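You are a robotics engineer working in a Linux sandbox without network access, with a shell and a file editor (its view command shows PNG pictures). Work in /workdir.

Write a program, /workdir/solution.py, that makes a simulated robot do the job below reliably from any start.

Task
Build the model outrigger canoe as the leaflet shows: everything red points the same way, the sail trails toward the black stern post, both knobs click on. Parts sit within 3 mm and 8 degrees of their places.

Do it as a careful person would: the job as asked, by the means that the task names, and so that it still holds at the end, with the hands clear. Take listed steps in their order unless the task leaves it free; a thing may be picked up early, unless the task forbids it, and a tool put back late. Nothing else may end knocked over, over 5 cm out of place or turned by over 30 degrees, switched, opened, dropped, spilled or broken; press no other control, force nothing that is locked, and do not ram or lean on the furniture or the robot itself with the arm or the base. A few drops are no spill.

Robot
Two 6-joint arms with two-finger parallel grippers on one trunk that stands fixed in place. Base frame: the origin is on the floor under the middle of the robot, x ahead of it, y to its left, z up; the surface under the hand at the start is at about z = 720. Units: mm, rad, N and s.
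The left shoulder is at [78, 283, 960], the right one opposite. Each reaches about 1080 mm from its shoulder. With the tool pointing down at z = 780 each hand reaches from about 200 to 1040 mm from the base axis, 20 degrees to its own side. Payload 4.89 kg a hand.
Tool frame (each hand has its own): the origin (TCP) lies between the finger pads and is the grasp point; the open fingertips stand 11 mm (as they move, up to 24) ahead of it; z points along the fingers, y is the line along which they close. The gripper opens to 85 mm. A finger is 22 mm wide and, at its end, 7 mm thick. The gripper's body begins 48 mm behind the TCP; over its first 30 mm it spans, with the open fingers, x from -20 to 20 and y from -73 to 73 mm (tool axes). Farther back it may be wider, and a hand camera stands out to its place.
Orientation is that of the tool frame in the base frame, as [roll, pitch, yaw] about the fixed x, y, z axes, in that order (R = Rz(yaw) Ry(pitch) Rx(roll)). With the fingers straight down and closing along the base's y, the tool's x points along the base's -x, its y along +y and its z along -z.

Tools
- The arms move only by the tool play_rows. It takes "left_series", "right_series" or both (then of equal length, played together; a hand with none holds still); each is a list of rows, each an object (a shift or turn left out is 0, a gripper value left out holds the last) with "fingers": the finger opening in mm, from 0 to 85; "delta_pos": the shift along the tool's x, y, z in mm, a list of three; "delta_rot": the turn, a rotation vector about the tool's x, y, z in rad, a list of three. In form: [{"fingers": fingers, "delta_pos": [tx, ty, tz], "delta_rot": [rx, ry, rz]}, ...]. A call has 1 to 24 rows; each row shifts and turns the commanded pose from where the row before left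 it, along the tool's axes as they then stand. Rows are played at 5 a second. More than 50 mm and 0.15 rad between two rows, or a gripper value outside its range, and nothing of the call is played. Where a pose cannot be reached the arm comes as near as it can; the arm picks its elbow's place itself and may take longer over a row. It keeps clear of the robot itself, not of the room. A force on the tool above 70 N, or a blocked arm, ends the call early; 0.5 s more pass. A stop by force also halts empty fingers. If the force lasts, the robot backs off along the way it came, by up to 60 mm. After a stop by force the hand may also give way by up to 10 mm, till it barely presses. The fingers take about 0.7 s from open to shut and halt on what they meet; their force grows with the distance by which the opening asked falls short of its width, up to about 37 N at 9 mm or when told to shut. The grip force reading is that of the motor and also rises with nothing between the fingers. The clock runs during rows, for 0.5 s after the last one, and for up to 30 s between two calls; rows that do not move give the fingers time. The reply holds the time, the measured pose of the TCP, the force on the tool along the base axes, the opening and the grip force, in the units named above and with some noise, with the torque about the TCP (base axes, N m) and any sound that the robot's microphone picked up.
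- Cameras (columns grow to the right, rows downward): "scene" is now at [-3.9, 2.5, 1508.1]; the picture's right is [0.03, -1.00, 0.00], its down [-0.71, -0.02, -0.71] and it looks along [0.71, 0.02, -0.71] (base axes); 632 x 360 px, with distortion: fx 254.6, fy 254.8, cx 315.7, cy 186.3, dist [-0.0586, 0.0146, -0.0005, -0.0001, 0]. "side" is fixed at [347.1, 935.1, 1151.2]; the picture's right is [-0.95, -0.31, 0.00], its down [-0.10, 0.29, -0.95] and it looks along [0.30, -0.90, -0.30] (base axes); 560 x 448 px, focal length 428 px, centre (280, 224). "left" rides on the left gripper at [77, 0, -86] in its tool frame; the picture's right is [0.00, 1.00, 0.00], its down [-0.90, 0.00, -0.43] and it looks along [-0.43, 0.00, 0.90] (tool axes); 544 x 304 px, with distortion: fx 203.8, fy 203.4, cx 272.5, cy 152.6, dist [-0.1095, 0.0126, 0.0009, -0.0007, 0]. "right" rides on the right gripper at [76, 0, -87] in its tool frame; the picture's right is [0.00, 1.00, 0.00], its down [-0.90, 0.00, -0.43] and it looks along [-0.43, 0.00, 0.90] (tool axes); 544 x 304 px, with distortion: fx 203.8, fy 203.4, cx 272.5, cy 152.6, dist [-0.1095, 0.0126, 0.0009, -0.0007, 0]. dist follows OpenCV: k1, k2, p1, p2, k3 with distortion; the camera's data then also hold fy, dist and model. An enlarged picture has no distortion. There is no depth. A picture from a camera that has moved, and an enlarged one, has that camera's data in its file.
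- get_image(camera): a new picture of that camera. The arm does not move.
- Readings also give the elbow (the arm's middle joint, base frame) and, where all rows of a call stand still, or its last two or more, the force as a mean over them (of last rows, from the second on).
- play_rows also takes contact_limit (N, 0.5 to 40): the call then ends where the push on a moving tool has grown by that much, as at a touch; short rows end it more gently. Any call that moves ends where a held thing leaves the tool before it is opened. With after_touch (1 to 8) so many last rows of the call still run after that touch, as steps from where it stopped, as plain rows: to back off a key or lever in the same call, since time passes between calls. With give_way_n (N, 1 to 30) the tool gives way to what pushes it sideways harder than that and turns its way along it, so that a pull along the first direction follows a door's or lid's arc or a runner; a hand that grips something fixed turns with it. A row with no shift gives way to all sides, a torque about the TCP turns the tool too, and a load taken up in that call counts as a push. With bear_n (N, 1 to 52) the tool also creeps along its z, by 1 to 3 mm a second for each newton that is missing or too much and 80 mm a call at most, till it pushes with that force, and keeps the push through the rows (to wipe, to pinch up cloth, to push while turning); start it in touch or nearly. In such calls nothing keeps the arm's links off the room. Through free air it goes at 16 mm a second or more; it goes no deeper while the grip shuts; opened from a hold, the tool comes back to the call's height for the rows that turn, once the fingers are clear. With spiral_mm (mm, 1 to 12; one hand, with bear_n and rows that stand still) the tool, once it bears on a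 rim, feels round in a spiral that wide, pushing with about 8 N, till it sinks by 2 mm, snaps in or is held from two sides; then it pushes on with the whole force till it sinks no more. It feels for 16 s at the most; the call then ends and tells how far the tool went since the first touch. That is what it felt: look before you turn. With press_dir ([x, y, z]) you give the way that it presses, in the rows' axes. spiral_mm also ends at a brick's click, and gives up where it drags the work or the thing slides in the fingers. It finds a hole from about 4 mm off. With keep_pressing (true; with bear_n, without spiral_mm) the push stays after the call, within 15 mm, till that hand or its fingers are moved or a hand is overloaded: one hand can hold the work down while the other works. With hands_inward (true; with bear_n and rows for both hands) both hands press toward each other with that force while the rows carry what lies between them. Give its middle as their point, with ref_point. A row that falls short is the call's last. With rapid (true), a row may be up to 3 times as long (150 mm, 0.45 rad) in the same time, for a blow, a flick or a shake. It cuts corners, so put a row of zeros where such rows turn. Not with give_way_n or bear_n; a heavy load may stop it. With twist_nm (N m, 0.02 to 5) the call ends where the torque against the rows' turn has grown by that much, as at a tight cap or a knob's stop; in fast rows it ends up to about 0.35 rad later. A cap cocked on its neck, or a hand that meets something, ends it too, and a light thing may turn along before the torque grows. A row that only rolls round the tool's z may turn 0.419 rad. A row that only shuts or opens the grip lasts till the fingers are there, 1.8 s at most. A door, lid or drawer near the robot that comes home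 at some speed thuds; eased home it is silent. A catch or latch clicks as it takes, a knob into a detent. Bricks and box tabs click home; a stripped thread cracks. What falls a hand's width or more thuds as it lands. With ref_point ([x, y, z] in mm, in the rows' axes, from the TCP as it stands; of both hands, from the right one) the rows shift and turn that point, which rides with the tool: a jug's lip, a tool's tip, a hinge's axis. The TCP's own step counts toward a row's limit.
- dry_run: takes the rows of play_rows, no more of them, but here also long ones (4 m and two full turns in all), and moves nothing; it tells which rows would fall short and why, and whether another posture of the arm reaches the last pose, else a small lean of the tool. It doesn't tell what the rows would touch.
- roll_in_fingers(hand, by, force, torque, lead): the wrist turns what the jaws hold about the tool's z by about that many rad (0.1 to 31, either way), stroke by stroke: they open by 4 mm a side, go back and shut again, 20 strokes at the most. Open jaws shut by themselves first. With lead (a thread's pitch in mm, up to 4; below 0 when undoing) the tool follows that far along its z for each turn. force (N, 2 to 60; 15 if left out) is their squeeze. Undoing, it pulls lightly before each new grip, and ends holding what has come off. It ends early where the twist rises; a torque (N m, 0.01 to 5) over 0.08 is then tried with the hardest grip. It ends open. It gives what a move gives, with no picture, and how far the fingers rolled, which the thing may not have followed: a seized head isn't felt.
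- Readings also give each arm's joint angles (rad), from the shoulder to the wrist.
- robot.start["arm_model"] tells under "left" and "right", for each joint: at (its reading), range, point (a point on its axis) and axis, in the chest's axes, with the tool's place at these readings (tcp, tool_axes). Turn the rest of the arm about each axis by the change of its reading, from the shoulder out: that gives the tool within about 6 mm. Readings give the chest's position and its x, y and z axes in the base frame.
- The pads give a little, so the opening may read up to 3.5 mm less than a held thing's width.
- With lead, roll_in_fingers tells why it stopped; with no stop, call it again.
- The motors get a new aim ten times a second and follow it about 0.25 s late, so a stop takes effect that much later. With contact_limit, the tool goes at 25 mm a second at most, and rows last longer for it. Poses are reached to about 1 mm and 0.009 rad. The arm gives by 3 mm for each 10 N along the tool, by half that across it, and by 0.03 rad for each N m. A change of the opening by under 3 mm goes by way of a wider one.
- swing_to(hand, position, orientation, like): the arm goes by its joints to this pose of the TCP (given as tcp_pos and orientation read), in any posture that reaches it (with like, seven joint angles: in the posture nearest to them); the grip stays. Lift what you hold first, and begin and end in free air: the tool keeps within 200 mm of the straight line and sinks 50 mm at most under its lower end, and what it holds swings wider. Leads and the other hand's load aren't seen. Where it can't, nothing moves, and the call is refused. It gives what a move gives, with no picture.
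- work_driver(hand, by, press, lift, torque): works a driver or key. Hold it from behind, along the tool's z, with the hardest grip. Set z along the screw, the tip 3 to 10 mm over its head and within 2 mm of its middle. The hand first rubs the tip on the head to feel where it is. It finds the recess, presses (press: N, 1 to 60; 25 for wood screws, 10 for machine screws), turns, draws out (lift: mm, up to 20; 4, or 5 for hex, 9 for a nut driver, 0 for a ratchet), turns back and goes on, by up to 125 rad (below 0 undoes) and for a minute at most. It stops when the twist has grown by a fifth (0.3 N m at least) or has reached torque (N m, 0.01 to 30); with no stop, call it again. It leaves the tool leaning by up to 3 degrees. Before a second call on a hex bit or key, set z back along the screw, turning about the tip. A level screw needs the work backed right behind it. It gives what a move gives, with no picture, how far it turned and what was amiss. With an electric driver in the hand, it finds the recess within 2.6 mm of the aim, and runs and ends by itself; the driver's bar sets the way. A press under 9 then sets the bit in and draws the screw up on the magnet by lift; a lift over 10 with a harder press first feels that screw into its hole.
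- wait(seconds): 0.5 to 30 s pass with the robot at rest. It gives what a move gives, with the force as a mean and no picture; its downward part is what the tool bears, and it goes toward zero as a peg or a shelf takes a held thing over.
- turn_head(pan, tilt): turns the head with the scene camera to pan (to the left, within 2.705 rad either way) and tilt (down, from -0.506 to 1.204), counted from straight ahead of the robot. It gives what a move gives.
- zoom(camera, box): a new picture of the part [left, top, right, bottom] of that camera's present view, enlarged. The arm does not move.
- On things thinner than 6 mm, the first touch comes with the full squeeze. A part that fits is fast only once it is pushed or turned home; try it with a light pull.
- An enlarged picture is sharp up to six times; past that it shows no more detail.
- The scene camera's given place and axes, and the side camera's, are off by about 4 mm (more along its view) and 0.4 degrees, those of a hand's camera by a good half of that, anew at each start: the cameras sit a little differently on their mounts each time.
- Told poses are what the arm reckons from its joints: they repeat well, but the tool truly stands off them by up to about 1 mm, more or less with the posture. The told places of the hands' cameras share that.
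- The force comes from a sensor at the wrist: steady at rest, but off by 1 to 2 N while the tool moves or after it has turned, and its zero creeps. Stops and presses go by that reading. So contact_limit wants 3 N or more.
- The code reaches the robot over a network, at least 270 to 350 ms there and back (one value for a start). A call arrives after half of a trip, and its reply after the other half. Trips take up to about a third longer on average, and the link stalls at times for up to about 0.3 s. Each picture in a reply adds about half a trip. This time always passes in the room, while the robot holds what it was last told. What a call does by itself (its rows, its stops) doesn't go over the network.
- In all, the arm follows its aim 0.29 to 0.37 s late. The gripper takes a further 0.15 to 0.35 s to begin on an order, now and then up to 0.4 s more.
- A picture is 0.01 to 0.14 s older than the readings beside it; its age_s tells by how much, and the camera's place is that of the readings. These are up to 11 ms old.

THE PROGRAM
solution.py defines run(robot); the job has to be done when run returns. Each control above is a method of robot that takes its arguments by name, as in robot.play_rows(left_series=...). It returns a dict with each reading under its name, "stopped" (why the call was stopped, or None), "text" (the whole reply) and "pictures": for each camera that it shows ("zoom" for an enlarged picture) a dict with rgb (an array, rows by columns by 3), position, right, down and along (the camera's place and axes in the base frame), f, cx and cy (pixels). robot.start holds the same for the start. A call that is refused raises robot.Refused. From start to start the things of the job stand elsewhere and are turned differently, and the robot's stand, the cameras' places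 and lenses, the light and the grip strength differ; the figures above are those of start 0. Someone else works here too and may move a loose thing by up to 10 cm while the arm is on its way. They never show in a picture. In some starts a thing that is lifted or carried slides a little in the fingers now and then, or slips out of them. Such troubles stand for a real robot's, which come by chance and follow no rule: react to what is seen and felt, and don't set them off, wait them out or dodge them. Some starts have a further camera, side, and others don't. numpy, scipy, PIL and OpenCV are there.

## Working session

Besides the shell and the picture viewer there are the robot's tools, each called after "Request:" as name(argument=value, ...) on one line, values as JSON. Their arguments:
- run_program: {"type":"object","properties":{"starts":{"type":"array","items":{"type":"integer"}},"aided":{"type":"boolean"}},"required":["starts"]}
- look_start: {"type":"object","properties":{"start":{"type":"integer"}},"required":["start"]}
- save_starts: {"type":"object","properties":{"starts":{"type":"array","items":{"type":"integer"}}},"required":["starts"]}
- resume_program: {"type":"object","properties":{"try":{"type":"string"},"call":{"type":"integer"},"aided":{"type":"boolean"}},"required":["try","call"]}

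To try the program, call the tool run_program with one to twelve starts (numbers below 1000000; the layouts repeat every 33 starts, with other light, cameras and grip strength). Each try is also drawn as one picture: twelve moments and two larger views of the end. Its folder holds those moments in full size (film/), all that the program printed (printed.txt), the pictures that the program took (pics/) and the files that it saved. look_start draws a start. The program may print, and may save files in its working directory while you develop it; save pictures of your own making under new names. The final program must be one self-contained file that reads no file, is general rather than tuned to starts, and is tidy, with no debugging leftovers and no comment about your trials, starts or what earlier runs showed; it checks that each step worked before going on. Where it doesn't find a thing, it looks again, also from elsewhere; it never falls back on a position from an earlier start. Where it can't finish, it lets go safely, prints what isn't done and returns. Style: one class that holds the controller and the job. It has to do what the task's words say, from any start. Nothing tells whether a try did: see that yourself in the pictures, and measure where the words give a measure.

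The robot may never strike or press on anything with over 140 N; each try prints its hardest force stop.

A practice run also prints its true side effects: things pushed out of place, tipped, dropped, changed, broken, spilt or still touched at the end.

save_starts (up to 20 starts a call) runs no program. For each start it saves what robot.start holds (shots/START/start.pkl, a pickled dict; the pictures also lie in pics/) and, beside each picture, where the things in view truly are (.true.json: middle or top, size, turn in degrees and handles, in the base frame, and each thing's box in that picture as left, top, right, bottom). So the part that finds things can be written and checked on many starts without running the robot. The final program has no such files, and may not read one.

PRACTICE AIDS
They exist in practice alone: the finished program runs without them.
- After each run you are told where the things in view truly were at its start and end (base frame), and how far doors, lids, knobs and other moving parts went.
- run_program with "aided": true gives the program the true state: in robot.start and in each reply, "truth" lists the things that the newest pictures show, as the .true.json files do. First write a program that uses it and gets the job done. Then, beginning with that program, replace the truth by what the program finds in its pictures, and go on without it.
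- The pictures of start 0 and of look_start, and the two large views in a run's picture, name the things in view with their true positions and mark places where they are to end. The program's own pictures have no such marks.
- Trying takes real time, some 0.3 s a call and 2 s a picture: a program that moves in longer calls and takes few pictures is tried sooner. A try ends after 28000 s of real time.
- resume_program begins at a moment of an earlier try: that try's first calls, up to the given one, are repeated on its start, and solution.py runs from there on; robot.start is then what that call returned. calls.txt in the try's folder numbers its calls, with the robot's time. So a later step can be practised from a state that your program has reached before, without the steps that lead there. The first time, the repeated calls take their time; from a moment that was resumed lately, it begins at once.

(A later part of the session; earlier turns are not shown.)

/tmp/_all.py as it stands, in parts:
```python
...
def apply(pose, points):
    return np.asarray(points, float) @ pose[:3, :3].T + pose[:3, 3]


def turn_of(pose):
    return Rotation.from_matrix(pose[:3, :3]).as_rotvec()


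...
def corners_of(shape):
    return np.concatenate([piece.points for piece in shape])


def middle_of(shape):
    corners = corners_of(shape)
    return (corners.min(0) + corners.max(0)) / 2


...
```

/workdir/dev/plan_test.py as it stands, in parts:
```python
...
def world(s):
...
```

```bash
cd /workdir; for f in dev/dbg.py dev/t_job.py dev/off.py dev/why.py dev/cover.py dev/ed.py dev/build.py dev/lg.sh dev/plan_test.py; do echo "=== $f"; cat $f; done; ls runs
```

```text
=== dev/dbg.py
# ================= debugging aids (development builds only)
import pickle, time, os, traceback
cv2.setNumThreads(1)
np.set_printoptions(suppress=True, precision=1, linewidth=200)
NAMES = {'outrigger float': 'float', 'boom knob': 'knob', 'canoe seat': 'seat', 'canoe hull': 'hull', 'parts block': 'block', 'plug rack': 'rack'}
LOG = None
def log(*a):
    global LOG
    LOG = LOG or open('log.txt', 'w')
    print(*a, file=LOG, flush=True)

class Proxy:
    def __init__(s, robot):
        s.r, s.start, s.Refused, s.n = robot, robot.start, robot.Refused, 0
        s.truth = robot.start.get('truth') or []; s.truth0 = s.truth; s.t = 0; s.pic = None
    def __getattr__(s, name):
        def call(**kw):
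            r = getattr(s.r, name)(**kw); s.n += 1
            s.t = r.get('time_s', s.t)
            if r.get('pictures'):
                s.pic = list(r['pictures'].values())[0]
                s.truth = r.get('truth') or []
            if r.get('stopped') and 'as much as was asked' not in r['stopped']: log(f'  [{s.n}] stopped:', r['stopped'])
            for k in r:
                if 'sound' in k or 'heard' in k or 'went' in k or 'microphone' in k: log(f'  [{s.n}]', k, r[k])
            if 'reach' in r.get('text', ''): log(f'  [{s.n}] TEXT', r['text'][:300])
            with open('texts.txt', 'a') as f: print(f'--- {s.n} {name}', {k: v for k, v in kw.items() if 'series' not in k}, '\n' + r.get('text', ''), file=f)
            return r
        return call

class Debug(CanoeBuilder):
    def __init__(self, robot):
        super().__init__(Proxy(robot)); os.makedirs('v', exist_ok=True)
    def world(self):
        pack = lambda p: p and {k: (v.name if k == 'kind' else v) for k, v in vars(p).items()}
        return dict(state={k: v for k, v in self.state.items() if k != 'pictures'}, aim=dict(self.aim), mount=dict(self.mount), trim=self.trim, table=self.table,
                    fixtures=dict(self.fixtures), loose=[pack(p) for p in self.loose], built={k: pack(p) for k, p in self.built.items()}, held=pack(self.held),
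                    lenses={c: {k: (v if k != 'rgb' else v.shape) for k, v in l.items()} for c, l in self.lenses.items()})
    def look(self, camera, *a):
        view = super().look(camera, *a)
        view.n = self.robot.n
        pic = {k: v for k, v in self.robot.pic.items() if k != 'rgb'}
        pickle.dump(dict(camera=camera, pic=pic, pose=view.pose, world=self.world(), truth=self.robot.truth, truth0=self.robot.truth0,
                         stack=[f.name for f in traceback.extract_stack()[-6:-1]]), open(f'v/{view.n:03d}.pkl', 'wb'))
        return view
    def error(self, name, shape, pose, truth):
        c = apply(pose, middle_of(shape))
        d = [c - t['centre'] for t in truth if NAMES.get(t['name'], t['name']) == name]
        return min(d, key=norm) if d else None
    def report(self, tag, truth=None):
        truth = truth or self.robot.truth0
        log(f'[{self.robot.n}] t={self.robot.t:.0f} cpu={time.process_time():.0f}', tag, 'missing', self.missing())
        for name, pose in self.fixtures.items():
            log('   ', name, pose[:3, 3], np.degrees(turn_of(pose)), 'err', self.error(name, FIXTURES[name], pose, truth))
        for p in self.loose:
            log('   ', p.kind.name, apply(p.pose, middle_of(p.kind.shape)), 'up', p.pose[2, :3], 'b %.2f' % p.belief, 'err', self.error(p.kind.name, p.kind.shape, p.pose, truth))
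    def at(self): return f'[{self.robot.n} t={self.robot.t:.0f} c={time.process_time():.0f}]'
    def diff(self, a, b, ref=None):
        "b relative to a: shift and turn in the hull's axes (or ref's)"
        R = (self.fixtures['hull'] if ref is None else ref)[:3, :3]
        return ('%s %s°' % ((np.round(R.T @ (b[:3, 3] - a[:3, 3]), 1) + 0).tolist(), (np.round(np.degrees(R.T @ turn_of(b @ inv(a))), 1) + 0).tolist())).replace(', ', ',')
    def force(self, hand): return np.round(self.fixtures['hull'][:3, :3].T @ self.state[hand + '_contact_force'], 1).tolist()
    def pick(self, route):
        p = route.part
        log(self.at(), 'PICK', p.kind.name, route.hand, 'cost %.1f' % route.cost, route.change and route.change.__name__, 'w', route.width, 'tilt %.0f' % np.degrees(np.arccos(min(1, -route.tool[2, 2]))),
            'at', apply(p.pose, middle_of(p.kind.shape)), 'b %.2f' % p.belief, 'err', self.error(p.kind.name, p.kind.shape, p.pose, self.robot.truth))
        super().pick(route)
    def grasp(self, hand, kind, tool, grip, width):
        h = super().grasp(hand, kind, tool, grip, width)
        log(self.at(), '  grasped', hand, 'w', self.opening(hand), 'miss', self.diff(tool, self.tool(hand)), 'F', self.force(hand))
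        return h
    def measure_grip(self, view):
        a = self.held_pose(); f = super().measure_grip(view); k = self.held.kind
        log(self.at(), ' hand', self.diff(a, self.held_pose(), self.tool(self.held.hand)), 's%.2f' % f.support, 'w', self.opening(self.held.hand), 'err0', self.error(k.name, k.shape, a, self.robot.truth), 'err', self.error(k.name, k.shape, self.held_pose(), self.robot.truth), self.tt(k.name, a), self.note)
        self.note = ''
        return f
    def tt(self, name, pose):
        T = [t for t in self.robot.truth if NAMES.get(t['name'], t['name']) == name]
        t = min(T, key=lambda t: norm(pose[:3, 3] - t['centre']), default=None)
        return t and 'yaw %d tilt %d' % (t['yaw'], t['tilt'])
    note = ''
    def measure_place(self, view, number):
        a = self.place_of(number); p = super().measure_place(view, number)
        self.note = '| hull %s s%.2f' % (self.diff(a, p).split(' ')[0], self.last.support)
        return p
    def trace_peck(self, place): log('      off', self.diff(place, self.held_pose()), 'F', self.force(self.held.hand))
    def trace_verify(self, view, number, f, place):
        p = self.built[number]
        log(self.at(), '  VERIFY', self.is_home(view, f.pose, place), self.diff(place, f.pose), 'b %.2f seen %.2f' % (f.belief, f.seen), 'goal-truth', self.error(p.kind.name, p.kind.shape, p.pose, self.robot.truth), self.tt(p.kind.name, p.pose), self.note)
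    def trace_trouble(self, t): log(self.at(), 'TROUBLE', t, [f.name for f in traceback.extract_tb(t.__traceback__)][1:])
    def inspect(self, point, *a):
        super().inspect(point, *a); log(self.at(), 'inspected', np.round(point), 'missing', self.missing())
    def checkpoint(self, n):
        pickle.dump(self.world(), open(f'v/step{n}.w', 'wb')); log(self.at(), 'STEP', n, STEPS[n][0])
    def resume(self, path):
        w = pickle.load(open(path, 'rb'))
        unpack = lambda p: p and SimpleNamespace(**{k: (KINDS[v] if k == 'kind' else v) for k, v in p.items()})
        for k in ('aim', 'mount', 'trim', 'table', 'fixtures'): setattr(self, k, w[k])
        self.loose = [unpack(p) for p in w['loose']]; self.built = {k: unpack(p) for k, p in w['built'].items()}; self.held = unpack(w['held'])
        self.lenses = {c: {k: (np.zeros(v, np.uint8) if k == 'rgb' else v) for k, v in l.items()} for c, l in w['lenses'].items()}
        self.state = w['state']
=== dev/t_job.py
def run(robot):
    b = Debug(robot)
    try:
        b.prepare(); b.report('prepared'); log('table', b.table)
        for n in range(len(STEPS)):
            b.checkpoint(n); b.complete(n)
        for h in SIDE: b.park(h)
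        print('done')
    except Exception:
        log(traceback.format_exc()); print('FAILED')
=== dev/off.py
"offline helpers: load the fragments as class Builder"
import glob,pickle,sys,time,os
sys.path.insert(0,'/workdir/dev')
from mont import mont
_src=''.join(open(f).read() for f in sorted(glob.glob('/workdir/src/*.py')))
if 'class CanoeBuilder' not in _src: _src=open('/workdir/src/00_head.py').read()+'class CanoeBuilder:\n'+''.join(open(f).read() for f in sorted(glob.glob('/workdir/src/2*.py')))
open('/tmp/_all.py','w').write(_src); exec(compile(_src,'/tmp/_all.py','exec'))
np.set_printoptions(suppress=True,precision=2,linewidth=200)
def bare():
    b=CanoeBuilder.__new__(CanoeBuilder); b.girth=1.0; b.random=np.random.default_rng(0); return b
def told(p): return axes_frame(p['position'],np.array(p['down']),np.array(p['along']))
NAMES={'outrigger float':'float','boom knob':'knob','canoe seat':'seat'}
def true_pose(t):
    n=NAMES.get(t['name'],t['name']); sh={'canoe hull':HULL,'parts block':BLOCK,'leaflet':LEAFLET,'plug rack':RACK}.get(n) or SHAPES.get(n)
    if sh is None: return n,None,[]
    R=frame(t['centre'],Z*np.radians(t['yaw'])); m=frame(-middle_of(sh))
    if t['tilt']>60: return n,sh,[R@frame(turn=a*np.pi/2)@m for a in (X,-X,Y)]
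    return n,sh,[R@frame(turn=Y*np.radians(t['tilt'])*(-1 if n=='sail' else 1))@m]
def draw(b,view,items,scale=2,crop=True,size=None,text=None):
    im=cv2.resize((view.level[:,:,::-1]**.8*255).astype(np.uint8),None,fx=scale,fy=scale,interpolation=cv2.INTER_CUBIC); A=[]
    for k,(sh,T) in enumerate(items):
        px=b.outline(view,sh,T,items[:k]+items[k+1:])[1]; px=np.rint((px+.5)*scale-.5).astype(int); A.append(px)
        im[px[:,1],px[:,0]]=(0,255,0) if k==0 else (255,128,0)
    if crop and len(A[0]):
        lo=np.maximum(A[0].min(0)-25,0); hi=A[0].max(0)+25; im=im[lo[1]:hi[1],lo[0]:hi[0]].copy()
    if size:
        k=min(size[0]/im.shape[1],size[1]/im.shape[0])
        if abs(k-1)>.15 and scale==2: return draw(b,view,items,min(2*k,6)*1.001,crop,size,text)
        im=im[:size[1],:size[0]].copy()
    if text: cv2.putText(im,text,(2,12),0,.42,(0,0,0),3); cv2.putText(im,text,(2,12),0,.42,(0,255,255),1)
    return im

def unpack(p):
    if p is None: return None
    return SimpleNamespace(**{k:(KINDS[v] if k=='kind' else v) for k,v in p.items()})
def restore(w):
    b=bare()
    for k in ('state','aim','mount','trim','table','fixtures'): setattr(b,k,w[k])
    b.loose=[unpack(p) for p in w['loose']]; b.built={k:unpack(p) for k,p in w['built'].items()}; b.held=unpack(w['held'])
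    b.lenses={c:{k:(np.zeros(v,np.uint8) if k=='rgb' else v) for k,v in l.items()} for c,l in w['lenses'].items()}
    for k,v in w.get('extra',{}).items(): setattr(b,k,v)
    return b
def load(run,n):
    "-> builder (as before that view was used), view, record"
    run=run if '/' in run else glob.glob(f'/workdir/runs/{run}')[0]
    d=pickle.load(open(f'{run}/v/{n:03d}.pkl','rb')); b=restore(d['world'])
    L=sorted(int(os.path.basename(f)[:-4]) for f in glob.glob(run+'/v/*.pkl'))
    pic=dict(d['pic'],rgb=cv2.imread(sorted(glob.glob(run+'/pics/*_zoom.png'),key=lambda f:int(os.path.basename(f).split('_')[0]))[-len(L):][L.index(n)])[:,:,::-1].copy())
    v=b.make_view(pic,d['pose'])
    for hand in SIDE:
        if hand==d['camera'] or norm(b.tool(hand)[:3,3]-d['pose'][:3,3])<300: v.blinds.append((finger_shape(b.opening(hand)),b.tool(hand)))
    return b,v,d
def views(run):
    run=glob.glob(f'/workdir/runs/{run}')[0]
    return [int(os.path.basename(f)[:-4]) for f in sorted(glob.glob(run+'/v/*.pkl'))]
def show(b,v,scale=1.5,text=None):
    im=cv2.resize((v.level[:,:,::-1]**.8*255).astype(np.uint8),None,fx=scale,fy=scale,interpolation=cv2.INTER_CUBIC)
    for p in [*b.loose,*b.built.values()]:
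        px=b.outline(v,p.kind.shape,p.pose,[])[1]; px=np.rint((px+.5)*scale-.5).astype(int)
        if len(px):
            im[px[:,1],px[:,0]]=(0,255,0)
            if p in [q for q in b.loose if q is p]:
                for c,t in (((0,0,0),3),((0,255,255),1)): cv2.putText(im,'%s %.2f'%(p.kind.name[:5],p.belief),tuple(int(a) for a in px.min(0)-(5,3)),0,.36,c,t)
    for n,T in b.fixtures.items():
        px=b.outline(v,FIXTURES[n],T,[])[1]; px=np.rint((px+.5)*scale-.5).astype(int); im[px[:,1],px[:,0]]=(255,128,0)
    if text:
        for c,t in (((0,0,0),3),((255,255,255),1)): cv2.putText(im,text,(2,12),0,.42,c,t)
    return im
_load=load
def load(run,n):
    "old runs: rebuild the rigid camera mount"
    b,v,d=_load(run,n)
    if isinstance(b.trim,dict):
        for m in views(run)[7:9]:
            if m<n:
                c,w,e=_load(run,m); h=e['camera']; b.mount=dict(b.mount); b.mount[h]=inv(c.tool(h))@c.told_pose(e['pic'])@b.trim[h]
        if d['camera'] in SIDE: v.pose=b.tool(d['camera'])@b.mount[d['camera']]
        b.trim=b.trim['scene']
        for k,p in b.built.items(): p.pose=b.place_of(k)
    return b,v,d
def dd(a,b_,R=None):
    R=(a if R is None else R)[:3,:3]
    return '%s %s°'%(np.round(R.T@(b_[:3,3]-a[:3,3]),1).tolist(),np.round(np.degrees(R.T@turn_of(b_@inv(a))),1).tolist())
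def at_truth(kind,pose,d):
    c=apply(pose,middle_of(kind.shape))
    e=min([np.array(t['centre'])-c for t in d['truth'] if NAMES.get(t['name'],t['name'])==kind.name],key=norm)
    return frame(e)@pose
def rectify(b,v,P,xs,zs,y=0,k=6,gain=1,gamma=.5,shape=None,step=10):
    "picture laid on the plane y of pose P; x right, z up"
    gx,gz=np.meshgrid(np.arange(xs[0]*k,xs[1]*k)/k,np.arange(zs[1]*k,zs[0]*k,-1)/k)
    px=b.project(v,apply(P,np.stack([gx,0*gx+y,gz],2))).astype(np.float32)
    im=(np.clip(cv2.remap(v.level,px,None,cv2.INTER_CUBIC)*gain,0,1)[:,:,::-1]**gamma*255).astype(np.uint8).copy()
    for x in range(int(np.ceil(xs[0]/step))*step,xs[1],step):
        im[::4,(x-xs[0])*k]=(0,255,255); cv2.putText(im,str(x),((x-xs[0])*k+1,10),0,.33,(0,255,255),1)
    for z in range(int(np.floor(zs[0]/step))*step+step,zs[1],step):
        im[(zs[1]-z)*k,::4]=(0,255,255); cv2.putText(im,str(z),(0,(zs[1]-z)*k-1),0,.33,(0,255,255),1)
    if shape:
        q=b.outline(v,shape,P,[])[1]; eye=apply(inv(P),v.pose[:3,3]); r=b.rays(v,q)@P[:3,:3]; p=eye+r*((y-eye[1])/r[:,1:2])
        for a in p: cv2.circle(im,(int((a[0]-xs[0])*k),int((zs[1]-a[2])*k)),0,(0,0,255))
    return im
=== dev/why.py
def why(b,part):
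    from collections import Counter
    g=grips_of(part.kind.name)
    tools=(part.pose@(part.kind.same@g.poses[:,None])).reshape(-1,4,4); W=np.repeat(g.widths,len(part.kind.same))
    names=list(b.fixtures)+[p.kind.name for p in (*b.loose,*b.built.values()) if p is not part]+['keep '+n for n in b.fixtures if n in KEEP_OUT]
    for hand in SIDE:
        C=Counter(); best={}
        for T,w in zip(tools,W):
            if T[2,2]>0.05: continue
            hb=hand_balls(opening_for(w))
            if (carried(T[None],hb)[0,:,2]-hb[:,3]).min()<b.table-.1: continue
            P=np.array([frame(Z*u)@T@frame(-Z*k) for k,u in ((0,0),(BACK_OFF,0),(0,LIFT))])
            j,good=joints_for(hand,P)
            if not good.all(): C['reach'+str(np.flatnonzero(((j<JOINT_LOW)|(j>JOINT_HIGH)).any(0)))]+=1; continue
            c,r=b.arm_balls(hand,j,hb); hit=[]; worst=0
            for n,B in zip(names,b.bodies(part)+b.keep_out()):
                for tag,sl in (('arm',slice(0,32)),('hand',slice(32,None))):
                    gg=gap_to_bodies(c[:,sl],r[sl],[B],np.ones(3)).min()
                    if gg<=0: hit.append(n+':'+tag); worst=min(worst,gg)
            k=' '.join(hit); C[k]+=1; best[k]=max(best.get(k,-999),worst)
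        print(hand,[(k,v,round(best.get(k,0))) for k,v in C.most_common(12)])
=== dev/cover.py
"how often a displaced part cannot be picked up"
_n=__name__; __name__='x'
exec(open('/workdir/dev/plan_test.py').read()); exec(open('/workdir/dev/why.py').read())
def sample(seed):
    rng=np.random.default_rng(seed)
    while True:
        s,k=int(rng.integers(20)),int(rng.integers(12)); b=world(s)
        for j in range(k):
            c=b.candidates(STEPS[j][0])
            if c: b.forget(c[0])
            b.built[j]=SimpleNamespace(kind=KINDS[STEPS[j][0]],pose=b.place_of(j))
        c=b.candidates(STEPS[k][0])
        if not c: continue
        p=c[0]; b.forget(p); a=apply(p.pose,middle_of(p.kind.shape)); g=b.place_of(k)[:3,3]
        for _ in range(30):
            q=a+np.clip(rng.uniform(-.3,1),0,1)*(g-a)+rng.normal(size=3)*40
            P=frame((*q[:2],b.ground_under(q)),Z*rng.uniform(0,7))@p.kind.rests[rng.integers(min(2,len(p.kind.rests)))]
            B=part_balls(p.kind.name)
            if gap_to_bodies(carried(P[None],B),B[:,3]*0+1,b.bodies()+b.keep_out(),np.ones(1))[0]>0 and gap_to_bodies(apply(frame(Z*.5)@P,corners_of(p.kind.shape))[None],np.zeros(len(corners_of(p.kind.shape))),b.bodies(),np.ones(1))[0]>0:
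                p.pose=P; b.loose.append(p); return s,k,b,p
def takes(b,p,turn=0,tilt=0):
    g=grips_of(p.kind.name); m=frame(apply(p.pose,middle_of(p.kind.shape)))
    pose=m@frame(turn=Z*turn)@inv(m)@p.pose; W=g.widths+28*abs(turn); G=g.poses
    if turn:
        ok=norm(G[:, :3, 3] + 15 * G[:, :3, 2] - middle_of(p.kind.shape), axis=1)<20; G,W=G[ok],W[ok]
    if tilt:
        G,W=G[W<26],W[W<26]
        piv=np.array([frame((0,np.sign(tilt)*(opening_for(w)/2+7),fingertip(w))) for w in W]).reshape(-1,4,4); G=G@piv@frame(turn=X*tilt)@inv(piv)
    return len(G)>0 and any(np.isfinite(b.awkwardness(h,p,[pose],G,W,LIFT)[0]).any() for h in SIDE)
if _n=='__main__':
  n=0
  for seed in range(int(sys.argv[1]),int(sys.argv[2])):
    s,k,b,p=sample(seed)
    if takes(b,p): n+=1; continue
    r=''
    for b.girth in (1,.85):
        r+=' '+'.G'[takes(b,p)]+'.T'[any(takes(b,p,t) for t in (.2,-.2,.4,-.4))]+'.L'[any(takes(b,p,0,t) for t in (.2,-.2))]
    print(seed,s,p.kind.name,apply(inv(b.fixtures['hull'])@p.pose,middle_of(p.kind.shape)).round(),r,flush=True)
  print('plain ok',n)
=== dev/ed.py
import re,glob
def _which(test):
    fs=[f for f in sorted(glob.glob('/workdir/src/*.py')) if test(open(f).read())]; assert len(fs)==1,fs; return fs[0]
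def sub(a,b,f=None):
    f=f or _which(lambda s:a in s); s=open(f).read(); assert s.count(a)==1,(f,a,s.count(a)); open(f,'w').write(s.replace(a,b))
def method(name,new,f=None):
    pat=r'^    def %s\(.*?(?=^    (?:def |@|# ---)|^\ndef |\Z)'%name
    f=f or _which(lambda s:re.search(pat,s,re.S|re.M)); s=open(f).read(); m=re.search(pat,s,re.S|re.M)
    new=new.strip('\n')
    open(f,'w').write(s[:m.start()]+(new+('\n\n' if m.end()<len(s) else '\n') if new else '')+s[m.end():])
=== dev/build.py
"python3 dev/build.py [extra.py ...]  -> solution.py (no argument: the clean program)"
import glob,sys
src=''.join(open(f).read() for f in sorted(glob.glob('/workdir/src/*.py')))
for f in sys.argv[1:]: src+='\n\n'+open(f).read()
compile(src,'solution.py','exec')
open('/workdir/solution.py','w').write(src)
print(len(src.splitlines()),'lines')
=== dev/lg.sh
#!/bin/bash
# lg.sh RUN STEP [maxlines]
awk -v s="STEP $2 " 'index($0,s){p=1} /Traceback/{exit} p' /workdir/runs/$1/log.txt | sed -e 's/ c=[0-9]*//' -e 's/  */ /g' -e 's/\[ /[/g' | head -${3:-30} | cut -c1-200
=== dev/plan_test.py
"plans all steps on the seen layouts from the truth"
exec(open('/workdir/dev/off.py').read())
import json
def world(s):
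    T=[]
    for f in glob.glob(f'/workdir/shots/{s}/pics/*.true.json'):
        for t in json.load(open(f))['things']:
            if not any(t['name']==u['name'] and t['centre']==u['centre'] for u in T): T.append(t)
    st=pickle.load(open(f'/workdir/shots/{s}/start.pkl','rb'))
    b=CanoeBuilder(SimpleNamespace(start=st))
    h=[t for t in T if t['name']=='canoe hull']; g=[t for t in T if t['name']=='green coral']
    c=np.array(h[0]['centre'][:2])+(50,0) if h else np.array(g[0]['centre'][:2])+(126,487) if g else {4:(835,-80),19:(835,-80)}[s]
    H=frame((*c,720),-Z*QUARTER); b.fixtures=dict(hull=H,leaflet=H@frame((0,135,0)),rack=H@frame((515,-45,0)))
    for t in T:
        n,sh,P=true_pose(t)
        if n=='parts block': b.fixtures['block']=frame((*t['centre'][:2],720),Z*np.radians(t['yaw']))
        if n in KINDS:
            P=P[0]
            if t['foot_top_z'][0]<722: P[2,3]+=720-apply(P,corners_of(sh))[:,2].min()
            b.loose.append(SimpleNamespace(kind=KINDS[n],pose=P,belief=1))
    return b
if __name__=='__main__':
  for s in map(int,sys.argv[1:]):
    b=world(s); out=[]; t0=time.time()
    for k,(n,_) in enumerate(STEPS):
        R=[r for p in b.candidates(n) for r in b.routes(p,k)]
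        if R:
            r=min(R,key=lambda r:r.cost); b.forget(r.part)
            out.append('%s %s%s %.0f/%d/%d'%(n[:4],r.hand[0],('' if not r.change else '*' if r.change==b.set_down else '>')+('~' if r.opening>opening_for(r.width) else ''),r.cost,np.degrees(np.arccos(min(1,-r.tool[2,2]))),r.width))
        else: out.append(n.upper()+(' NONE' if b.candidates(n) else '?'))
        b.built[k]=SimpleNamespace(kind=KINDS[n],pose=b.place_of(k))
    print(s,'|'.join(out),'%.0fs'%(time.time()-t0),flush=True)
001_start0
003_start0
004_start0
005_start0
006_start17
007_start1
007_start10
007_start12
007_start14
007_start19
007_start9
008_start0
008_start1
008_start14
008_start3
009_start10
009_start6
010_start6
011_start1
011_start6
012_start0
012_start10
012_start14
012_start3
013_start12
013_start15
013_start19
013_start2
013_start33
013_start4
013_start41
013_start44
013_start49
013_start5
013_start7
013_start9
```

View /workdir/start0/pics/000_scene.png

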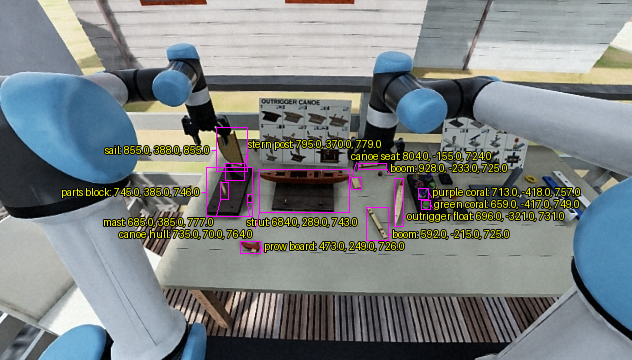

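```bash
cd /workdir && sed -i 's/{4:(835,-80),19:(835,-80)}/{4:(885,-130),19:(885,70)}/' dev/plan_test.py && cat > /tmp/a.py <<'E'
__name__='x'
exec(open('/workdir/dev/plan_test.py').read())
for s in range(20):
    b=world(s); H=b.fixtures['hull']
    print(s,'H',H[:2,3].round().tolist(),'B',apply(inv(H),b.fixtures['block'][:3,3])[:2].round().tolist() if 'block' in b.fixtures else None, round(np.degrees(turn_of(b.fixtures['block'])[2])) if 'block' in b.fixtures else None,' '.join('%s(%d,%d%s)'%(p.kind.name[:4],*apply(inv(H)@p.pose,middle_of(p.kind.shape))[:2],'*' if apply(p.pose,corners_of(p.kind.shape))[:,2].min()>722 else '') for p in b.loose))
E
python3 /tmp/a.py
```

```text
0 H [785.0, 70.0] B [-315.0, -40.0] -90 floa(391,-89) stru(-262,238) boom(303,143) stru(-219,-101) boom(285,-193) seat(225,19) prow(-179,-312) ster(-300,10*) mast(-315,-100*) sail(-318,70*) knob(158,80) knob(342,82)
1 H [785.0, 70.0] B [-291.0, -20.0] -81 floa(380,146) boom(235,-160) stru(116,-174) boom(356,-146) seat(246,-35) prow(-245,-250) ster(-284,30*) mast(-282,-80*) sail(-312,87*) knob(276,31) knob(92,85)
2 H [735.0, 70.0] B [-307.0, -18.0] -97 floa(397,-142) stru(-402,-247) boom(236,-191) stru(-415,45) boom(319,-119) seat(274,24) prow(-290,-211) ster(-286,30*) mast(-314,-77*) sail(-296,92*) knob(292,139) knob(275,179)
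3 H [835.0, 20.0] B [-315.0, -40.0] -90 floa(363,211) stru(-280,171) boom(199,-238) stru(-41,-210) boom(329,-80) seat(254,23) prow(-221,-288) ster(-300,10*) mast(-315,-100*) sail(-318,70*) knob(149,79) knob(329,26)
4 H [885.0, -130.0] B [-308.0, -129.0] -93 floa(361,-48) stru(-246,75) boom(92,-324) stru(-409,24) boom(259,-159) seat(253,-41) prow(-164,92) ster(-291,-79*) mast(-311,-189*) sail(-306,-19*) knob(55,73) knob(426,-157)
5 H [885.0, -30.0] B [-339.0, -105.0] -85 floa(399,153) stru(20,-177) boom(86,-250) stru(-102,-206) boom(260,-212) seat(293,-73) prow(-226,23) ster(-329,-54*) mast(-333,-165*) sail(-353,4*) knob(307,169) knob(263,33)
6 H [785.0, 20.0] B [-314.0, -34.0] -90 floa(364,-8) stru(-426,25) boom(98,-186) stru(-251,-322) boom(257,-78) seat(103,83) prow(-401,-93) ster(-299,16*) mast(-314,-94*) sail(-317,76*) knob(422,-151) knob(416,-21)
7 H [785.0, -30.0] B None None floa(354,-52) stru(-171,-207) boom(257,-165) stru(-435,-59) boom(292,-95) seat(274,59) prow(-316,209) ster(-300,10*) mast(-315,-100*) sail(-318,70*) knob(413,-72) knob(123,-262)
8 H [785.0, -30.0] B [-301.0, -34.0] -86 floa(381,149) stru(-287,-275) boom(361,-53) stru(-194,-186) boom(198,-205) seat(255,100) prow(-434,-7) ster(-290,15*) mast(-298,-94*) sail(-311,75*) knob(129,101) knob(248,-123)
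9 H [735.0, 20.0] B [-353.0, -27.0] -97 floa(370,-50) stru(-245,-185) boom(218,-115) stru(-235,175) boom(310,-84) seat(284,45) prow(-399,-242) ster(-332,21*) mast(-360,-87*) sail(-344,81*) knob(291,179) knob(247,-8)
10 H [735.0, -30.0] B [-359.0, 28.0] -83 floa(398,-163) stru(-297,-176) boom(271,-36) stru(-215,-218) boom(220,-171) seat(120,-213) prow(-290,-255) ster(-349,78*) mast(-352,-32*) sail(-374,136*) knob(408,108) knob(178,98)
11 H [785.0, -130.0] B [-362.0, -11.0] -87 floa(368,-124) stru(-232,-35) boom(234,-154) stru(-445,-227) boom(279,-179) seat(46,-267) prow(-400,-224) ster(-350,39*) mast(-359,-71*) sail(-372,99*) knob(121,74) knob(76,85)
12 H [785.0, -30.0] B [-322.0, -154.0] -88 floa(389,-130) stru(-429,-151) boom(159,-250) stru(-257,58) boom(325,155) seat(325,91) prow(-242,-11) ster(-309,-102*) mast(-319,-214*) sail(-330,-43*) knob(258,30) knob(-36,80)
13 H [735.0, -80.0] B [-345.0, 45.0] -104 floa(401,1) stru(-190,98) boom(126,-318) stru(-215,-30) boom(336,-228) seat(288,31) prow(-428,-242) ster(-318,88*) mast(-360,-14*) sail(-321,151*) knob(363,167) knob(100,112)
14 H [835.0, 20.0] B [-339.0, -139.0] -90 floa(373,-87) stru(-251,-242) boom(229,-22) stru(-130,-177) boom(290,34) seat(303,206) prow(-274,34) ster(-324,-89*) mast(-339,-199*) sail(-342,-29*) knob(378,140) knob(443,-182)
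15 H [785.0, 70.0] B [-288.0, -84.0] -88 floa(398,-32) stru(-60,-201) boom(226,-116) stru(93,-188) boom(45,84) seat(296,290) prow(-354,130) ster(-275,-33*) mast(-286,-144*) sail(-296,25*) knob(335,-212) knob(243,143)
16 H [785.0, -30.0] B [-315.0, -40.0] -90 floa(412,-40) stru(-420,-33) boom(264,-195) boom(345,-142) seat(111,95) prow(-419,-115) ster(-300,10*) mast(-315,-100*) sail(-318,70*) knob(220,138) knob(226,-71)
17 H [735.0, 20.0] B [-333.0, 0.0] -91 floa(414,87) stru(-167,75) boom(252,-15) stru(-188,-213) boom(74,75) seat(405,-185) prow(-426,-109) ster(-317,49*) mast(-334,-60*) sail(-334,110*) knob(339,30) knob(356,100)
18 H [835.0, 20.0] B [-289.0, -33.0] -96 floa(357,-94) stru(-407,127) boom(260,-95) stru(-343,-268) boom(236,-283) seat(305,-8) prow(-221,-235) ster(-269,16*) mast(-295,-92*) sail(-281,76*) knob(328,120) knob(153,-212)
19 H [885.0, 70.0] B [-311.0, -46.0] -86 floa(323,-29) stru(-362,-234) boom(243,-162) stru(-313,159) boom(69,-284) seat(397,-34) prow(-198,-300) ster(-300,4*) mast(-307,-106*) sail(-322,63*) knob(157,80) knob(264,-51)
```

```bash
cd /workdir && cat runs/013_start5/log.txt | sed -e 's/ c=[0-9]*//' -e 's/  */ /g' -e 's/\[ /[/g' | cut -c1-170 | grep -v "^ off\| hand " | head -90; ls runs/013_start5
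```

```text
[25] t=65 cpu=19 prepared missing []
 hull [885.6 -30. 720.5] [-0. 0. -90.2] err [0.6 0.2 1. ]
 block [779. 309.5 720.5] [0. -0. -84.4] err [-1. 0.4 0.5]
 rack [838.3 -544. 720.5] [0.1 0. -90.1] err None
 leaflet [987.3 55.4 720.5] [-0. -0. -88.2] err None
 mast [718.6 303.6 778. ] up [-0. 0. 1.] b 1.06 err [-1.4 0.6 1. ]
 stern post [830.4 299.5 779.5] up [0. 0. 1.] b 0.89 err [-0.6 0.5 0.5]
 sail [889.8 323.7 855.4] up [0. -0. 1.] b 0.84 err [0.8 0.7 0.4]
 prow board [907.8 196.3 726.8] up [-0. 1. 0.] b 0.75 err [-0.2 0.3 0.8]
 seat [811.2 -321.9 724.9] up [0. -0. 1.] b 0.79 err [-0.8 1.1 0.9]
 knob [1054.3 -336.9 729. ] up [0. -0. 1.] b 0.96 err [0.3 0.1 1. ]
 knob [917.3 -292.4 729. ] up [0. -0. 1.] b 0.96 err [-0.7 0.6 1. ]
 float [1039.1 -428.8 731.5] up [-0. -0. 1.] b 0.71 err [1.1 0.2 0.5]
 strut [678.3 72.1 743.5] up [0. 0. 1.] b 0.76 err [-0.7 0.1 0.5]
 boom [632.5 -116.1 725.6] up [0. 0. 1.] b 0.78 err [-2.5 0.9 0.6]
 boom [671.3 -288.9 725.5] up [0. 0. 1.] b 0.80 err [-1.7 1.1 0.5]
 strut [706.9 -50.9 743.5] up [0. -0. 1.] b 0.70 err [-1.1 0.1 0.5]
table 720.4733453712346
[25 t=65] STEP 0 float
[28 t=73] PICK float right cost 1.9 None w 25 tilt 20 at [1038.6 -429.5 731.6] b 0.93 err [0.6 -0.5 0.6]
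[31 t=80] grasped right w 24.9 miss [0.0,0.4,-1.2] [-0.1,0.0,0.1]° F [0.4, 0.6, 0.2]
[42 t=102] VERIFY True [-0.3,0.3,0.4] [-0.1,0.3,0.0]° b 0.68 seen 0.97 goal-truth [0. 1.2 0.5] yaw -90 tilt 0 | hull [-0.1,0.2,-0.2] s0.68
[42 t=102] STEP 1 strut
[45 t=111] PICK strut right cost 2.9 None w 15 tilt 0 at [679.9 72.6 743.5] b 0.76 err [0.9 0.6 0.5]
[48 t=118] grasped right w 14.7 miss [0.2,-0.6,-0.7] [0.2,-0.2,0.1]° F [-0.0, 0.3, 0.5]
[59 t=137] VERIFY True [-0.2,-0.3,-0.1] [0.2,-0.4,0.0]° b 0.73 seen 1.00 goal-truth [1.3 0. 0.5] yaw -97 tilt 0 | hull [0.0,-0.2,0.2] s0.72
[59 t=137] STEP 2 strut
[63 t=151] PICK strut left cost 2.9 None w 15 tilt 10 at [708.3 -51.3 743.5] b 0.71 err [0.3 -0.3 0.5]
[66 t=160] grasped left w 14.7 miss [0.0,-1.6,-0.9] [-0.1,0.3,-0.1]° F [0.4, 0.0, -0.2]
[77 t=180] VERIFY True [-0.1,-0.4,-0.1] [0.2,-0.6,-0.1]° b 0.75 seen 0.98 goal-truth [0.1 -0. 0.5] yaw -101 tilt 0 | hull [-0.4,-0.3,0.1] s0.68
[77 t=180] STEP 3 boom
[79 t=185] PICK boom left cost 1.4 None w 14 tilt 0 at [634.8 -116.9 725.3] b 0.91 err [-0.2 0.1 0.3]
[82 t=193] grasped left w 14.1 miss [-0.2,-1.4,-0.1] [0.0,0.1,-0.4]° F [-0.0, 0.5, -0.3]
[93 t=215] VERIFY True [0.2,-0.1,0.4] [-0.7,0.0,0.0]° b 0.87 seen 0.98 goal-truth [0.4 -0.1 0.5] yaw -90 tilt 0 | hull [-0.1,-0.2,0.3] s0.71
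[93 t=215] STEP 4 boom
[96 t=225] PICK boom right cost 1.4 None w 14 tilt 1 at [674.2 -289.7 725.4] b 0.91 err [1.2 0.3 0.4]
[99 t=232] grasped right w 14.1 miss [-0.2,-0.2,-0.2] [-0.2,0.0,0.2]° F [0.2, 0.2, 0.3]
[110 t=253] VERIFY True [0.1,0.1,0.3] [-0.6,0.0,0.0]° b 0.92 seen 0.97 goal-truth [0.5 -0.2 0.5] yaw 90 tilt 0 | hull [0.0,-0.3,-0.3] s0.74
[110 t=253] STEP 5 knob
[113 t=260] PICK knob right cost 3.0 None w 19 tilt 20 at [918.1 -292.7 729. ] b 0.96 err [0.1 0.3 1. ]
[116 t=267] grasped right w 18.7 miss [0.3,0.1,-0.5] [-0.1,-0.1,0.0]° F [0.0, -0.1, 0.1]
 [123] heard snap
[127 t=287] VERIFY True [-0.2,-0.1,0.5] [0.2,-0.1,0.0]° b 0.84 seen 1.00 goal-truth [0.4 -0.1 -0. ] yaw -22 tilt 0 | hull [-0.3,-0.3,-0.2] s0.74
[127 t=287] STEP 6 knob
[130 t=294] PICK knob right cost 3.9 None w 19 tilt 30 at [1054. -338.1 729. ] b 0.96 err [0. -1.1 1. ]
[133 t=301] grasped right w 18.7 miss [0.7,-0.1,-0.1] [-0.2,0.0,-0.1]° F [-0.3, 0.4, -0.4]
 [140] heard snap
[144 t=321] VERIFY True [-0.1,-0.1,0.4] [0.1,0.1,0.1]° b 0.82 seen 1.00 goal-truth [0.5 -0.2 -0. ] yaw 111 tilt 0 | hull [0.1,0.0,-0.1] s0.73
[144 t=321] STEP 7 seat
[147 t=328] PICK seat right cost 4.9 None w 62 tilt 9 at [812.9 -323.2 724.8] b 0.79 err [0.9 -0.2 0.8]
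[150 t=335] grasped right w 62.0 miss [0.4,-0.5,0.2] [0.1,0.1,0.1]° F [0.6, 0.3, 0.0]
[161 t=355] VERIFY True [-1.2,0.0,-0.8] [0.0,-0.8,-0.2]° b 0.85 seen 0.99 goal-truth [0.5 -0.2 1. ] yaw -90 tilt 0 | hull [-0.3,0.2,0.3] s0.71
[163 t=360] VERIFY True [-0.3,0.0,-0.7] [0.0,-0.1,-0.1]° b 0.93 seen 0.98 goal-truth [0.4 0.1 1. ] yaw -90 tilt 0 | hull [-0.3,-0.1,-0.3] s0.75
[163 t=360] STEP 8 prow board
[167 t=375] PICK prow board left cost 18.9 hand_over w 76.0 tilt 0 at [908.1 195.3 726.6] b 0.75 err [0.1 -0.7 0.6]
[170 t=382] grasped left w 75.9 miss [1.1,-0.7,-0.6] [0.0,0.0,-0.1]° F [0.1, -0.8, 1.0]
[179 t=404] grasped right w 12.1 miss [0.1,0.4,-0.2] [0.2,0.0,-0.3]° F [-0.2, 0.4, 0.7]
[195 t=436] VERIFY True [-0.3,0.2,-0.3] [0.1,0.4,0.1]° b 0.82 seen 1.00 goal-truth [0.3 -0.2 1. ] yaw -90 tilt 0 | hull [0.0,-0.1,1.6] s0.69
[195 t=436] STEP 9 stern post
[199 t=448] PICK stern post left cost 3.4 None w 22 tilt 10 at [830.5 298.8 779.4] b 0.89 err [-0.5 -0.2 0.4]
[202 t=456] grasped left w 22.0 miss [-0.1,0.8,-1.2] [-0.1,-0.1,-0.2]° F [0.0, -0.1, 0.3]
[213 t=475] VERIFY True [0.1,0.2,-0.4] [-0.1,-0.2,-0.5]° b 0.79 seen 0.99 goal-truth [-0.2 0.3 0.5] yaw -90 tilt 0 | hull [-0.1,-0.6,-0.2] s0.65
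[213 t=475] STEP 10 mast
[216 t=481] PICK mast left cost 1.9 None w 10 tilt 20 at [719.8 303.4 777.9] b 1.06 err [-0.2 0.4 0.9]
[219 t=488] grasped left w 9.9 miss [-0.5,0.9,-0.6] [-0.2,0.0,0.0]° F [0.3, -0.2, 0.0]
[230 t=510] VERIFY True [0.3,-0.2,-0.3] [-0.1,0.0,0.0]° b 0.85 seen 0.89 goal-truth [0. 0.1 1. ] yaw -150 tilt 0 | hull [0.0,-0.2,0.2] s0.70
[230 t=510] STEP 11 sail
[233 t=517] PICK sail left cost 12.2 hand_over w 6.6 tilt 2 at [889.1 323.3 855.3] b 0.84 err [0.1 0.3 0.3]
[236 t=524] grasped left w 6.8 miss [0.2,0.8,-0.6] [-0.1,0.2,0.1]° F [-0.1, -0.0, -0.2]
[246 t=549] grasped right w 18.0 miss [-1.2,-0.5,0.3] [-0.1,-0.1,0.0]° F [0.3, -0.5, 0.5]
[258 t=576] VERIFY True [0.2,-0.1,0.1] [0.0,0.3,-0.1]° b 0.78 seen 0.32 goal-truth [-0. 0.7 -0.1] yaw -91 tilt 5 | hull [0.5,0.4,0.3] s0.78
[260 t=582] VERIFY True [0.3,-0.3,0.0] [-0.1,0.4,-0.7]° b 0.60 seen 1.00 goal-truth [-1.1 2.3 -0.1] yaw -91 tilt 5 | hull [-1.5,-1.1,-0.1] s0.72
calls.txt
film
film.png
log.txt
pics
printed.txt
solution.py
texts.txt
v
```

```bash
cd /workdir && for r in 013_start44:5 013_start49:8; do bash dev/lg.sh ${r%:*} ${r#*:} 22; done; for r in runs/013*; do echo $r $(grep -o "_gripper_force: [0-9.]*" $r/texts.txt | awk '$2>10{print $2}' | sort -n | awk '{a[NR]=$1}END{print a[int(NR/4)],a[int(NR/2)],a[NR]}'); done; grep -h "PICK sail" -A4 runs/013_start{7,9}/log.txt runs/012_start3/log.txt | cut -c1-150
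```

```text
[121 t=279] STEP 5 knob
[124 t=285] PICK knob right cost 1.3 None w 19 tilt 0 at [869.5 -207. 728.8] b 0.73 err [-0.5 -1. 0.8]
[127 t=292] grasped right w 18.9 miss [-0.5,0.1,-0.6] [0.1,0.0,0.2]° F [-0.1, -0.2, 0.0]
[132 t=301] hand [-0.2,-0.1,0.1] [0.0,-0.2,0.0]° s0.56 w 18.9 err0 [-0.7 0. 0.4] err [-0.5 -0. 0.3] yaw 4 tilt 0 | hull [-0.1,0.0,-0.7] s0.77
 off [-0.4,0.2,21.2] [0.3,0.0,-0.1]° F [0.2, -0.2, 0.3]
 [134] heard snap
[136 t=308] hand [-2.4,0.0,-2.0] [0.0,0.7,0.0]° s0.70 w 18.4 err0 [1.5 -0.4 -6.5] err [4. -0.3 -4.4] yaw 12 tilt 0 | hull [0.0,0.1,-0.3] s0.63
 off [0.0,3.6,-3.9] [-0.1,0.0,-0.1]° F [-0.4, 3.1, 1.2]
 [137] heard pop
 [139] heard snap
[141 t=318] hand [-1.8,0.0,-1.6] [-0.1,1.3,0.1]° s0.67 w 18.4 err0 [3.8 0.1 -7.7] err [5.8 0.1 -6.1] yaw 15 tilt 0 | hull [-0.2,-1.8,-0.6] s0.63
 off [-0.3,5.1,-5.4] [-1.0,0.1,-0.5]° F [-0.7, 2.9, 2.9]
 [142] heard pop
[146 t=328] hand [-2.5,0.0,-2.2] [0.0,-4.3,0.0]° s0.64 w 18.4 err0 [5.8 0.2 -9.7] err [7.6 0.2 -7.4] yaw 25 tilt 22 | hull [-0.1,-1.9,-0.8] s0.62
 off [-0.3,5.6,-4.4] [4.5,0.1,-0.4]° F [-0.2, 5.1, 4.2]
[150 t=336] hand [-0.3,0.0,-0.2] [0.0,0.0,0.0]° s0.54 w 18.4 err0 [6.3 -0.3 -8.9] err [6.6 -0.3 -8.8] yaw 25 tilt 23 | hull [-0.2,-1.2,-0.8] s0.63
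 off [-0.7,1.3,1.1] [0.5,0.1,-0.2]° F [-0.0, -0.3, 1.0]
[153 t=341] VERIFY True [0.0,0.1,0.1] [-0.1,-0.3,-0.1]° b 0.29 seen 1.00 goal-truth [12.2 -1. -0.1] yaw 82 tilt 87 | hull [0.1,-0.2,-0.8] s0.75
[155 t=347] VERIFY True [-1.0,-0.5,-0.1] [0.1,-0.4,0.0]° b 0.21 seen 1.00 goal-truth [12.1 -0.8 -0.1] yaw 82 tilt 87 | hull [-0.2,-0.1,-0.3] s0.70
[157 t=353] VERIFY True [-0.3,0.3,0.1] [-0.1,0.0,0.0]° b 0.06 seen 1.00 goal-truth [12.2 -0.7 -0.1] yaw 82 tilt 87 | hull [-0.1,0.1,-0.7] s0.67
[157 t=353] TROUBLE the knob is not in its place ['build', 'insert', 'verify']
[160 t=359] PICK knob right cost 1.2 None w 19 tilt 0 at [858.2 -250.9 728.8] b 0.82 err [-0.8 0.1 0.8]
[217 t=493] STEP 8 prow board
[221 t=506] PICK prow board left cost 14.5 hand_over w 15.5 tilt 10 at [670.2 389.1 726.1] b 0.80 err [0.2 0.1 0.1]
[224 t=512] grasped left w 16.7 miss [-0.2,1.2,-0.4] [0.1,-0.1,0.1]° F [0.2, -0.1, -0.3]
[230 t=527] hand [0.3,0.1,0.3] [0.0,0.0,-0.1]° s0.64 w 16.7 err0 [0.8 -0.8 -0. ] err [0.5 -0.8 -0.3] yaw 1 tilt 45 | hull [-0.1,-0.4,-0.6] s0.66
[233 t=534] grasped right w 76.2 miss [0.1,0.1,-0.4] [-0.1,-0.1,-0.1]° F [1.2, -2.9, 1.2]
[239 t=548] hand [0.0,-0.4,0.3] [-0.3,0.0,0.3]° s0.59 w 76.2 err0 [-0.9 0.3 1. ] err [-1. -0.1 0.6] yaw -89 tilt 1 | hull [-0.2,-1.0,-0.8] s0.66
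 off [0.0,1.4,21.9] [-0.2,0.2,-0.1]° F [-0.0, -0.1, 0.0]
[242 t=555] hand [-6.3,0.8,-7.5] [-5.3,3.9,5.7]° s0.60 w 77.9 err0 [-0.7 0.3 -11.4] err [3.9 0.4 -6.1] yaw -90 tilt 13 | hull [0.2,0.1,-0.8] s0.60
 off [-0.4,7.0,2.4] [-3.8,5.4,-5.8]° F [1.1, 0.4, 1.7]
[246 t=562] hand [-0.1,0.1,-0.2] [-0.2,0.1,0.1]° s0.60 w 77.9 err0 [4.2 0.1 -5.5] err [4.2 0.1 -5.4] yaw -84 tilt 8 | hull [-0.1,0.0,-0.8] s0.55
 off [-0.4,0.5,5.0] [-0.1,0.5,0.0]° F [0.3, -0.4, 1.9]
[250 t=569] hand [0.0,0.0,-0.1] [-0.1,0.1,0.0]° s0.60 w 77.9 err0 [4.8 -0.2 -5.3] err [4.8 -0.2 -5.2] yaw -84 tilt 8 | hull [-0.1,0.2,-0.9] s0.54
 off [0.1,-0.2,5.2] [-0.3,0.3,0.3]° F [0.1, -0.5, 2.0]
[254 t=576] hand [0.0,0.0,-0.1] [-0.1,0.1,0.0]° s0.59 w 77.9 err0 [4.7 0.3 -4.9] err [4.7 0.3 -4.9] yaw -84 tilt 8 | hull [-0.1,0.0,-0.5] s0.56
 off [-0.3,-0.3,5.3] [-0.4,0.4,0.2]° F [0.6, 0.1, 2.1]
[258 t=582] hand [0.0,0.0,-0.1] [-0.1,-0.1,0.0]° s0.62 w 77.9 err0 [4.5 0.1 -5. ] err [4.5 0.1 -4.9] yaw -84 tilt 7 | hull [0.2,-0.1,-0.8] s0.55
 off [-0.3,-0.3,5.4] [-0.1,0.2,0.1]° F [-1.1, -0.2, 1.8]
[262 t=589] hand [0.0,0.0,-0.1] [-0.1,0.1,0.0]° s0.61 w 77.9 err0 [4.7 0. -5.1] err [4.6 0. -5. ] yaw -83 tilt 8 | hull [-0.2,0.0,-0.8] s0.55
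 off [-0.1,-0.2,5.5] [-0.3,0.6,0.3]° F [-0.2, -0.6, 2.1]
[266 t=596] hand [0.1,0.0,0.0] [0.0,0.0,-0.1]° s0.60 w 77.9 err0 [3.9 -0.2 -4.9] err [3.8 -0.2 -5. ] yaw -84 tilt 8 | hull [0.2,-0.1,-0.9] s0.56
 off [0.0,0.2,5.6] [-0.3,0.3,0.0]° F [-0.1, 0.4, 2.4]
[270 t=603] hand [0.0,0.0,-0.1] [0.0,-0.1,-0.1]° s0.62 w 77.9 err0 [3.8 0.7 -4.8] err [3.8 0.7 -4.8] yaw -84 tilt 7 | hull [0.0,0.1,-0.9] s0.54
runs/013_start12 26.2 26.7 27.5
runs/013_start15 31.9 32.3 40.5
runs/013_start19 34.5 34.9 45.3
runs/013_start2 38.3 38.7 39.7
runs/013_start33 23.6 29.7 30.6
runs/013_start4 26.5 26.7 27.4
runs/013_start41 42.1 42.6 43.4
runs/013_start44 21.5 21.8 22.6
runs/013_start49 19.4 19.7 20.5
runs/013_start5 42.4 42.7 43.8
runs/013_start7 42.3 42.7 43.6
runs/013_start9 43.5 43.7 44.8
[265 t=574 c=58] PICK sail left cost 2.2 None w 6.6 tilt 32 at [854.5 286.1 854.9] b 0.71 err [-0.5 -1.9 -0.1]
[268 t=581 c=58]   grasped left w 6.8 miss [0.0,-0.2,-0.6] [0.2,0.1,0.0]° F [-0.2, -0.2, 0.2]
[273 t=589 c=59]  hand [0.0,-0.4,-0.1] [0.2,0.2,0.0]° s0.54 w 6.8 err0 [-1.3 -2.  -0. ] err [-1.3 -1.7 -0.1] yaw -90 tilt 0 | hull [-0.7,0.1,0.1] s0.7
      off [1.2,-0.4,41.5] [0.1,-0.2,0.2]° F [0.3, -0.2, 0.1]
[276 t=597 c=59]  hand [0.1,-0.1,0.0] [0.1,0.0,0.0]° s0.57 w 6.8 err0 [-0.8 -1.1 -0.2] err [-0.9 -1.  -0.2] yaw -90 tilt 0 | hull [-0.1,-0.2,0.2] s0.7
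--
[228 t=510 c=60] PICK sail left cost 1.2 None w 6.6 tilt 2 at [817.  367.1 855.3] b 0.95 err [0.  3.1 0.3]
[231 t=517 c=60]   grasped left w 6.8 miss [0.3,0.4,-0.2] [-0.1,0.3,-0.3]° F [-0.4, -0.1, 1.0]
[236 t=526 c=60]  hand [2.9,-0.1,0.2] [0.0,0.8,-0.5]° s0.49 w 6.8 err0 [0.2 4.4 0.3] err [-0.1  3.  -0.4] yaw -89 tilt 1 | hull [0.0,-0.3,0.2] s0.66
      off [2.2,0.5,41.2] [0.1,-0.5,0.7]° F [0.2, -0.8, 0.5]
[239 t=534 c=60]  hand [-0.6,0.4,-0.2] [-0.2,-0.1,-0.1]° s0.52 w 6.8 err0 [ 0.1  2.4 -0.7] err [-0.   2.8 -0.4] yaw -90 tilt 1 | hull [0.8,-0.2,0.1] s
--
[275 t=583 c=62] PICK sail left cost 7.4 None w 6.6 tilt 32 at [903.6 339.9 857.3] b 0.90 err [-1.4  1.9  2.3]
[278 t=589 c=62]   grasped left w 6.7 miss [1.2,0.9,0.1] [0.2,0.1,-0.2]° F [0.5, 0.3, 0.6]
[283 t=597 c=62]  hand [-1.3,-0.6,-0.6] [-0.3,-0.3,0.8]° s0.48 w 6.7 err [-1.   3.4  1.9] | hull [-1.8,-1.8,0.0] s0.73
      off [1.1,2.6,40.6] [0.1,0.3,-0.8]° F [1.1, 0.3, 0.2]
[286 t=605 c=62]  hand [0.3,0.5,0.0] [-0.3,-0.1,0.4]° s0.49 w 6.7 err [-0.5  3.1  1.6] | hull [0.4,0.6,-0.1] s0.71
```

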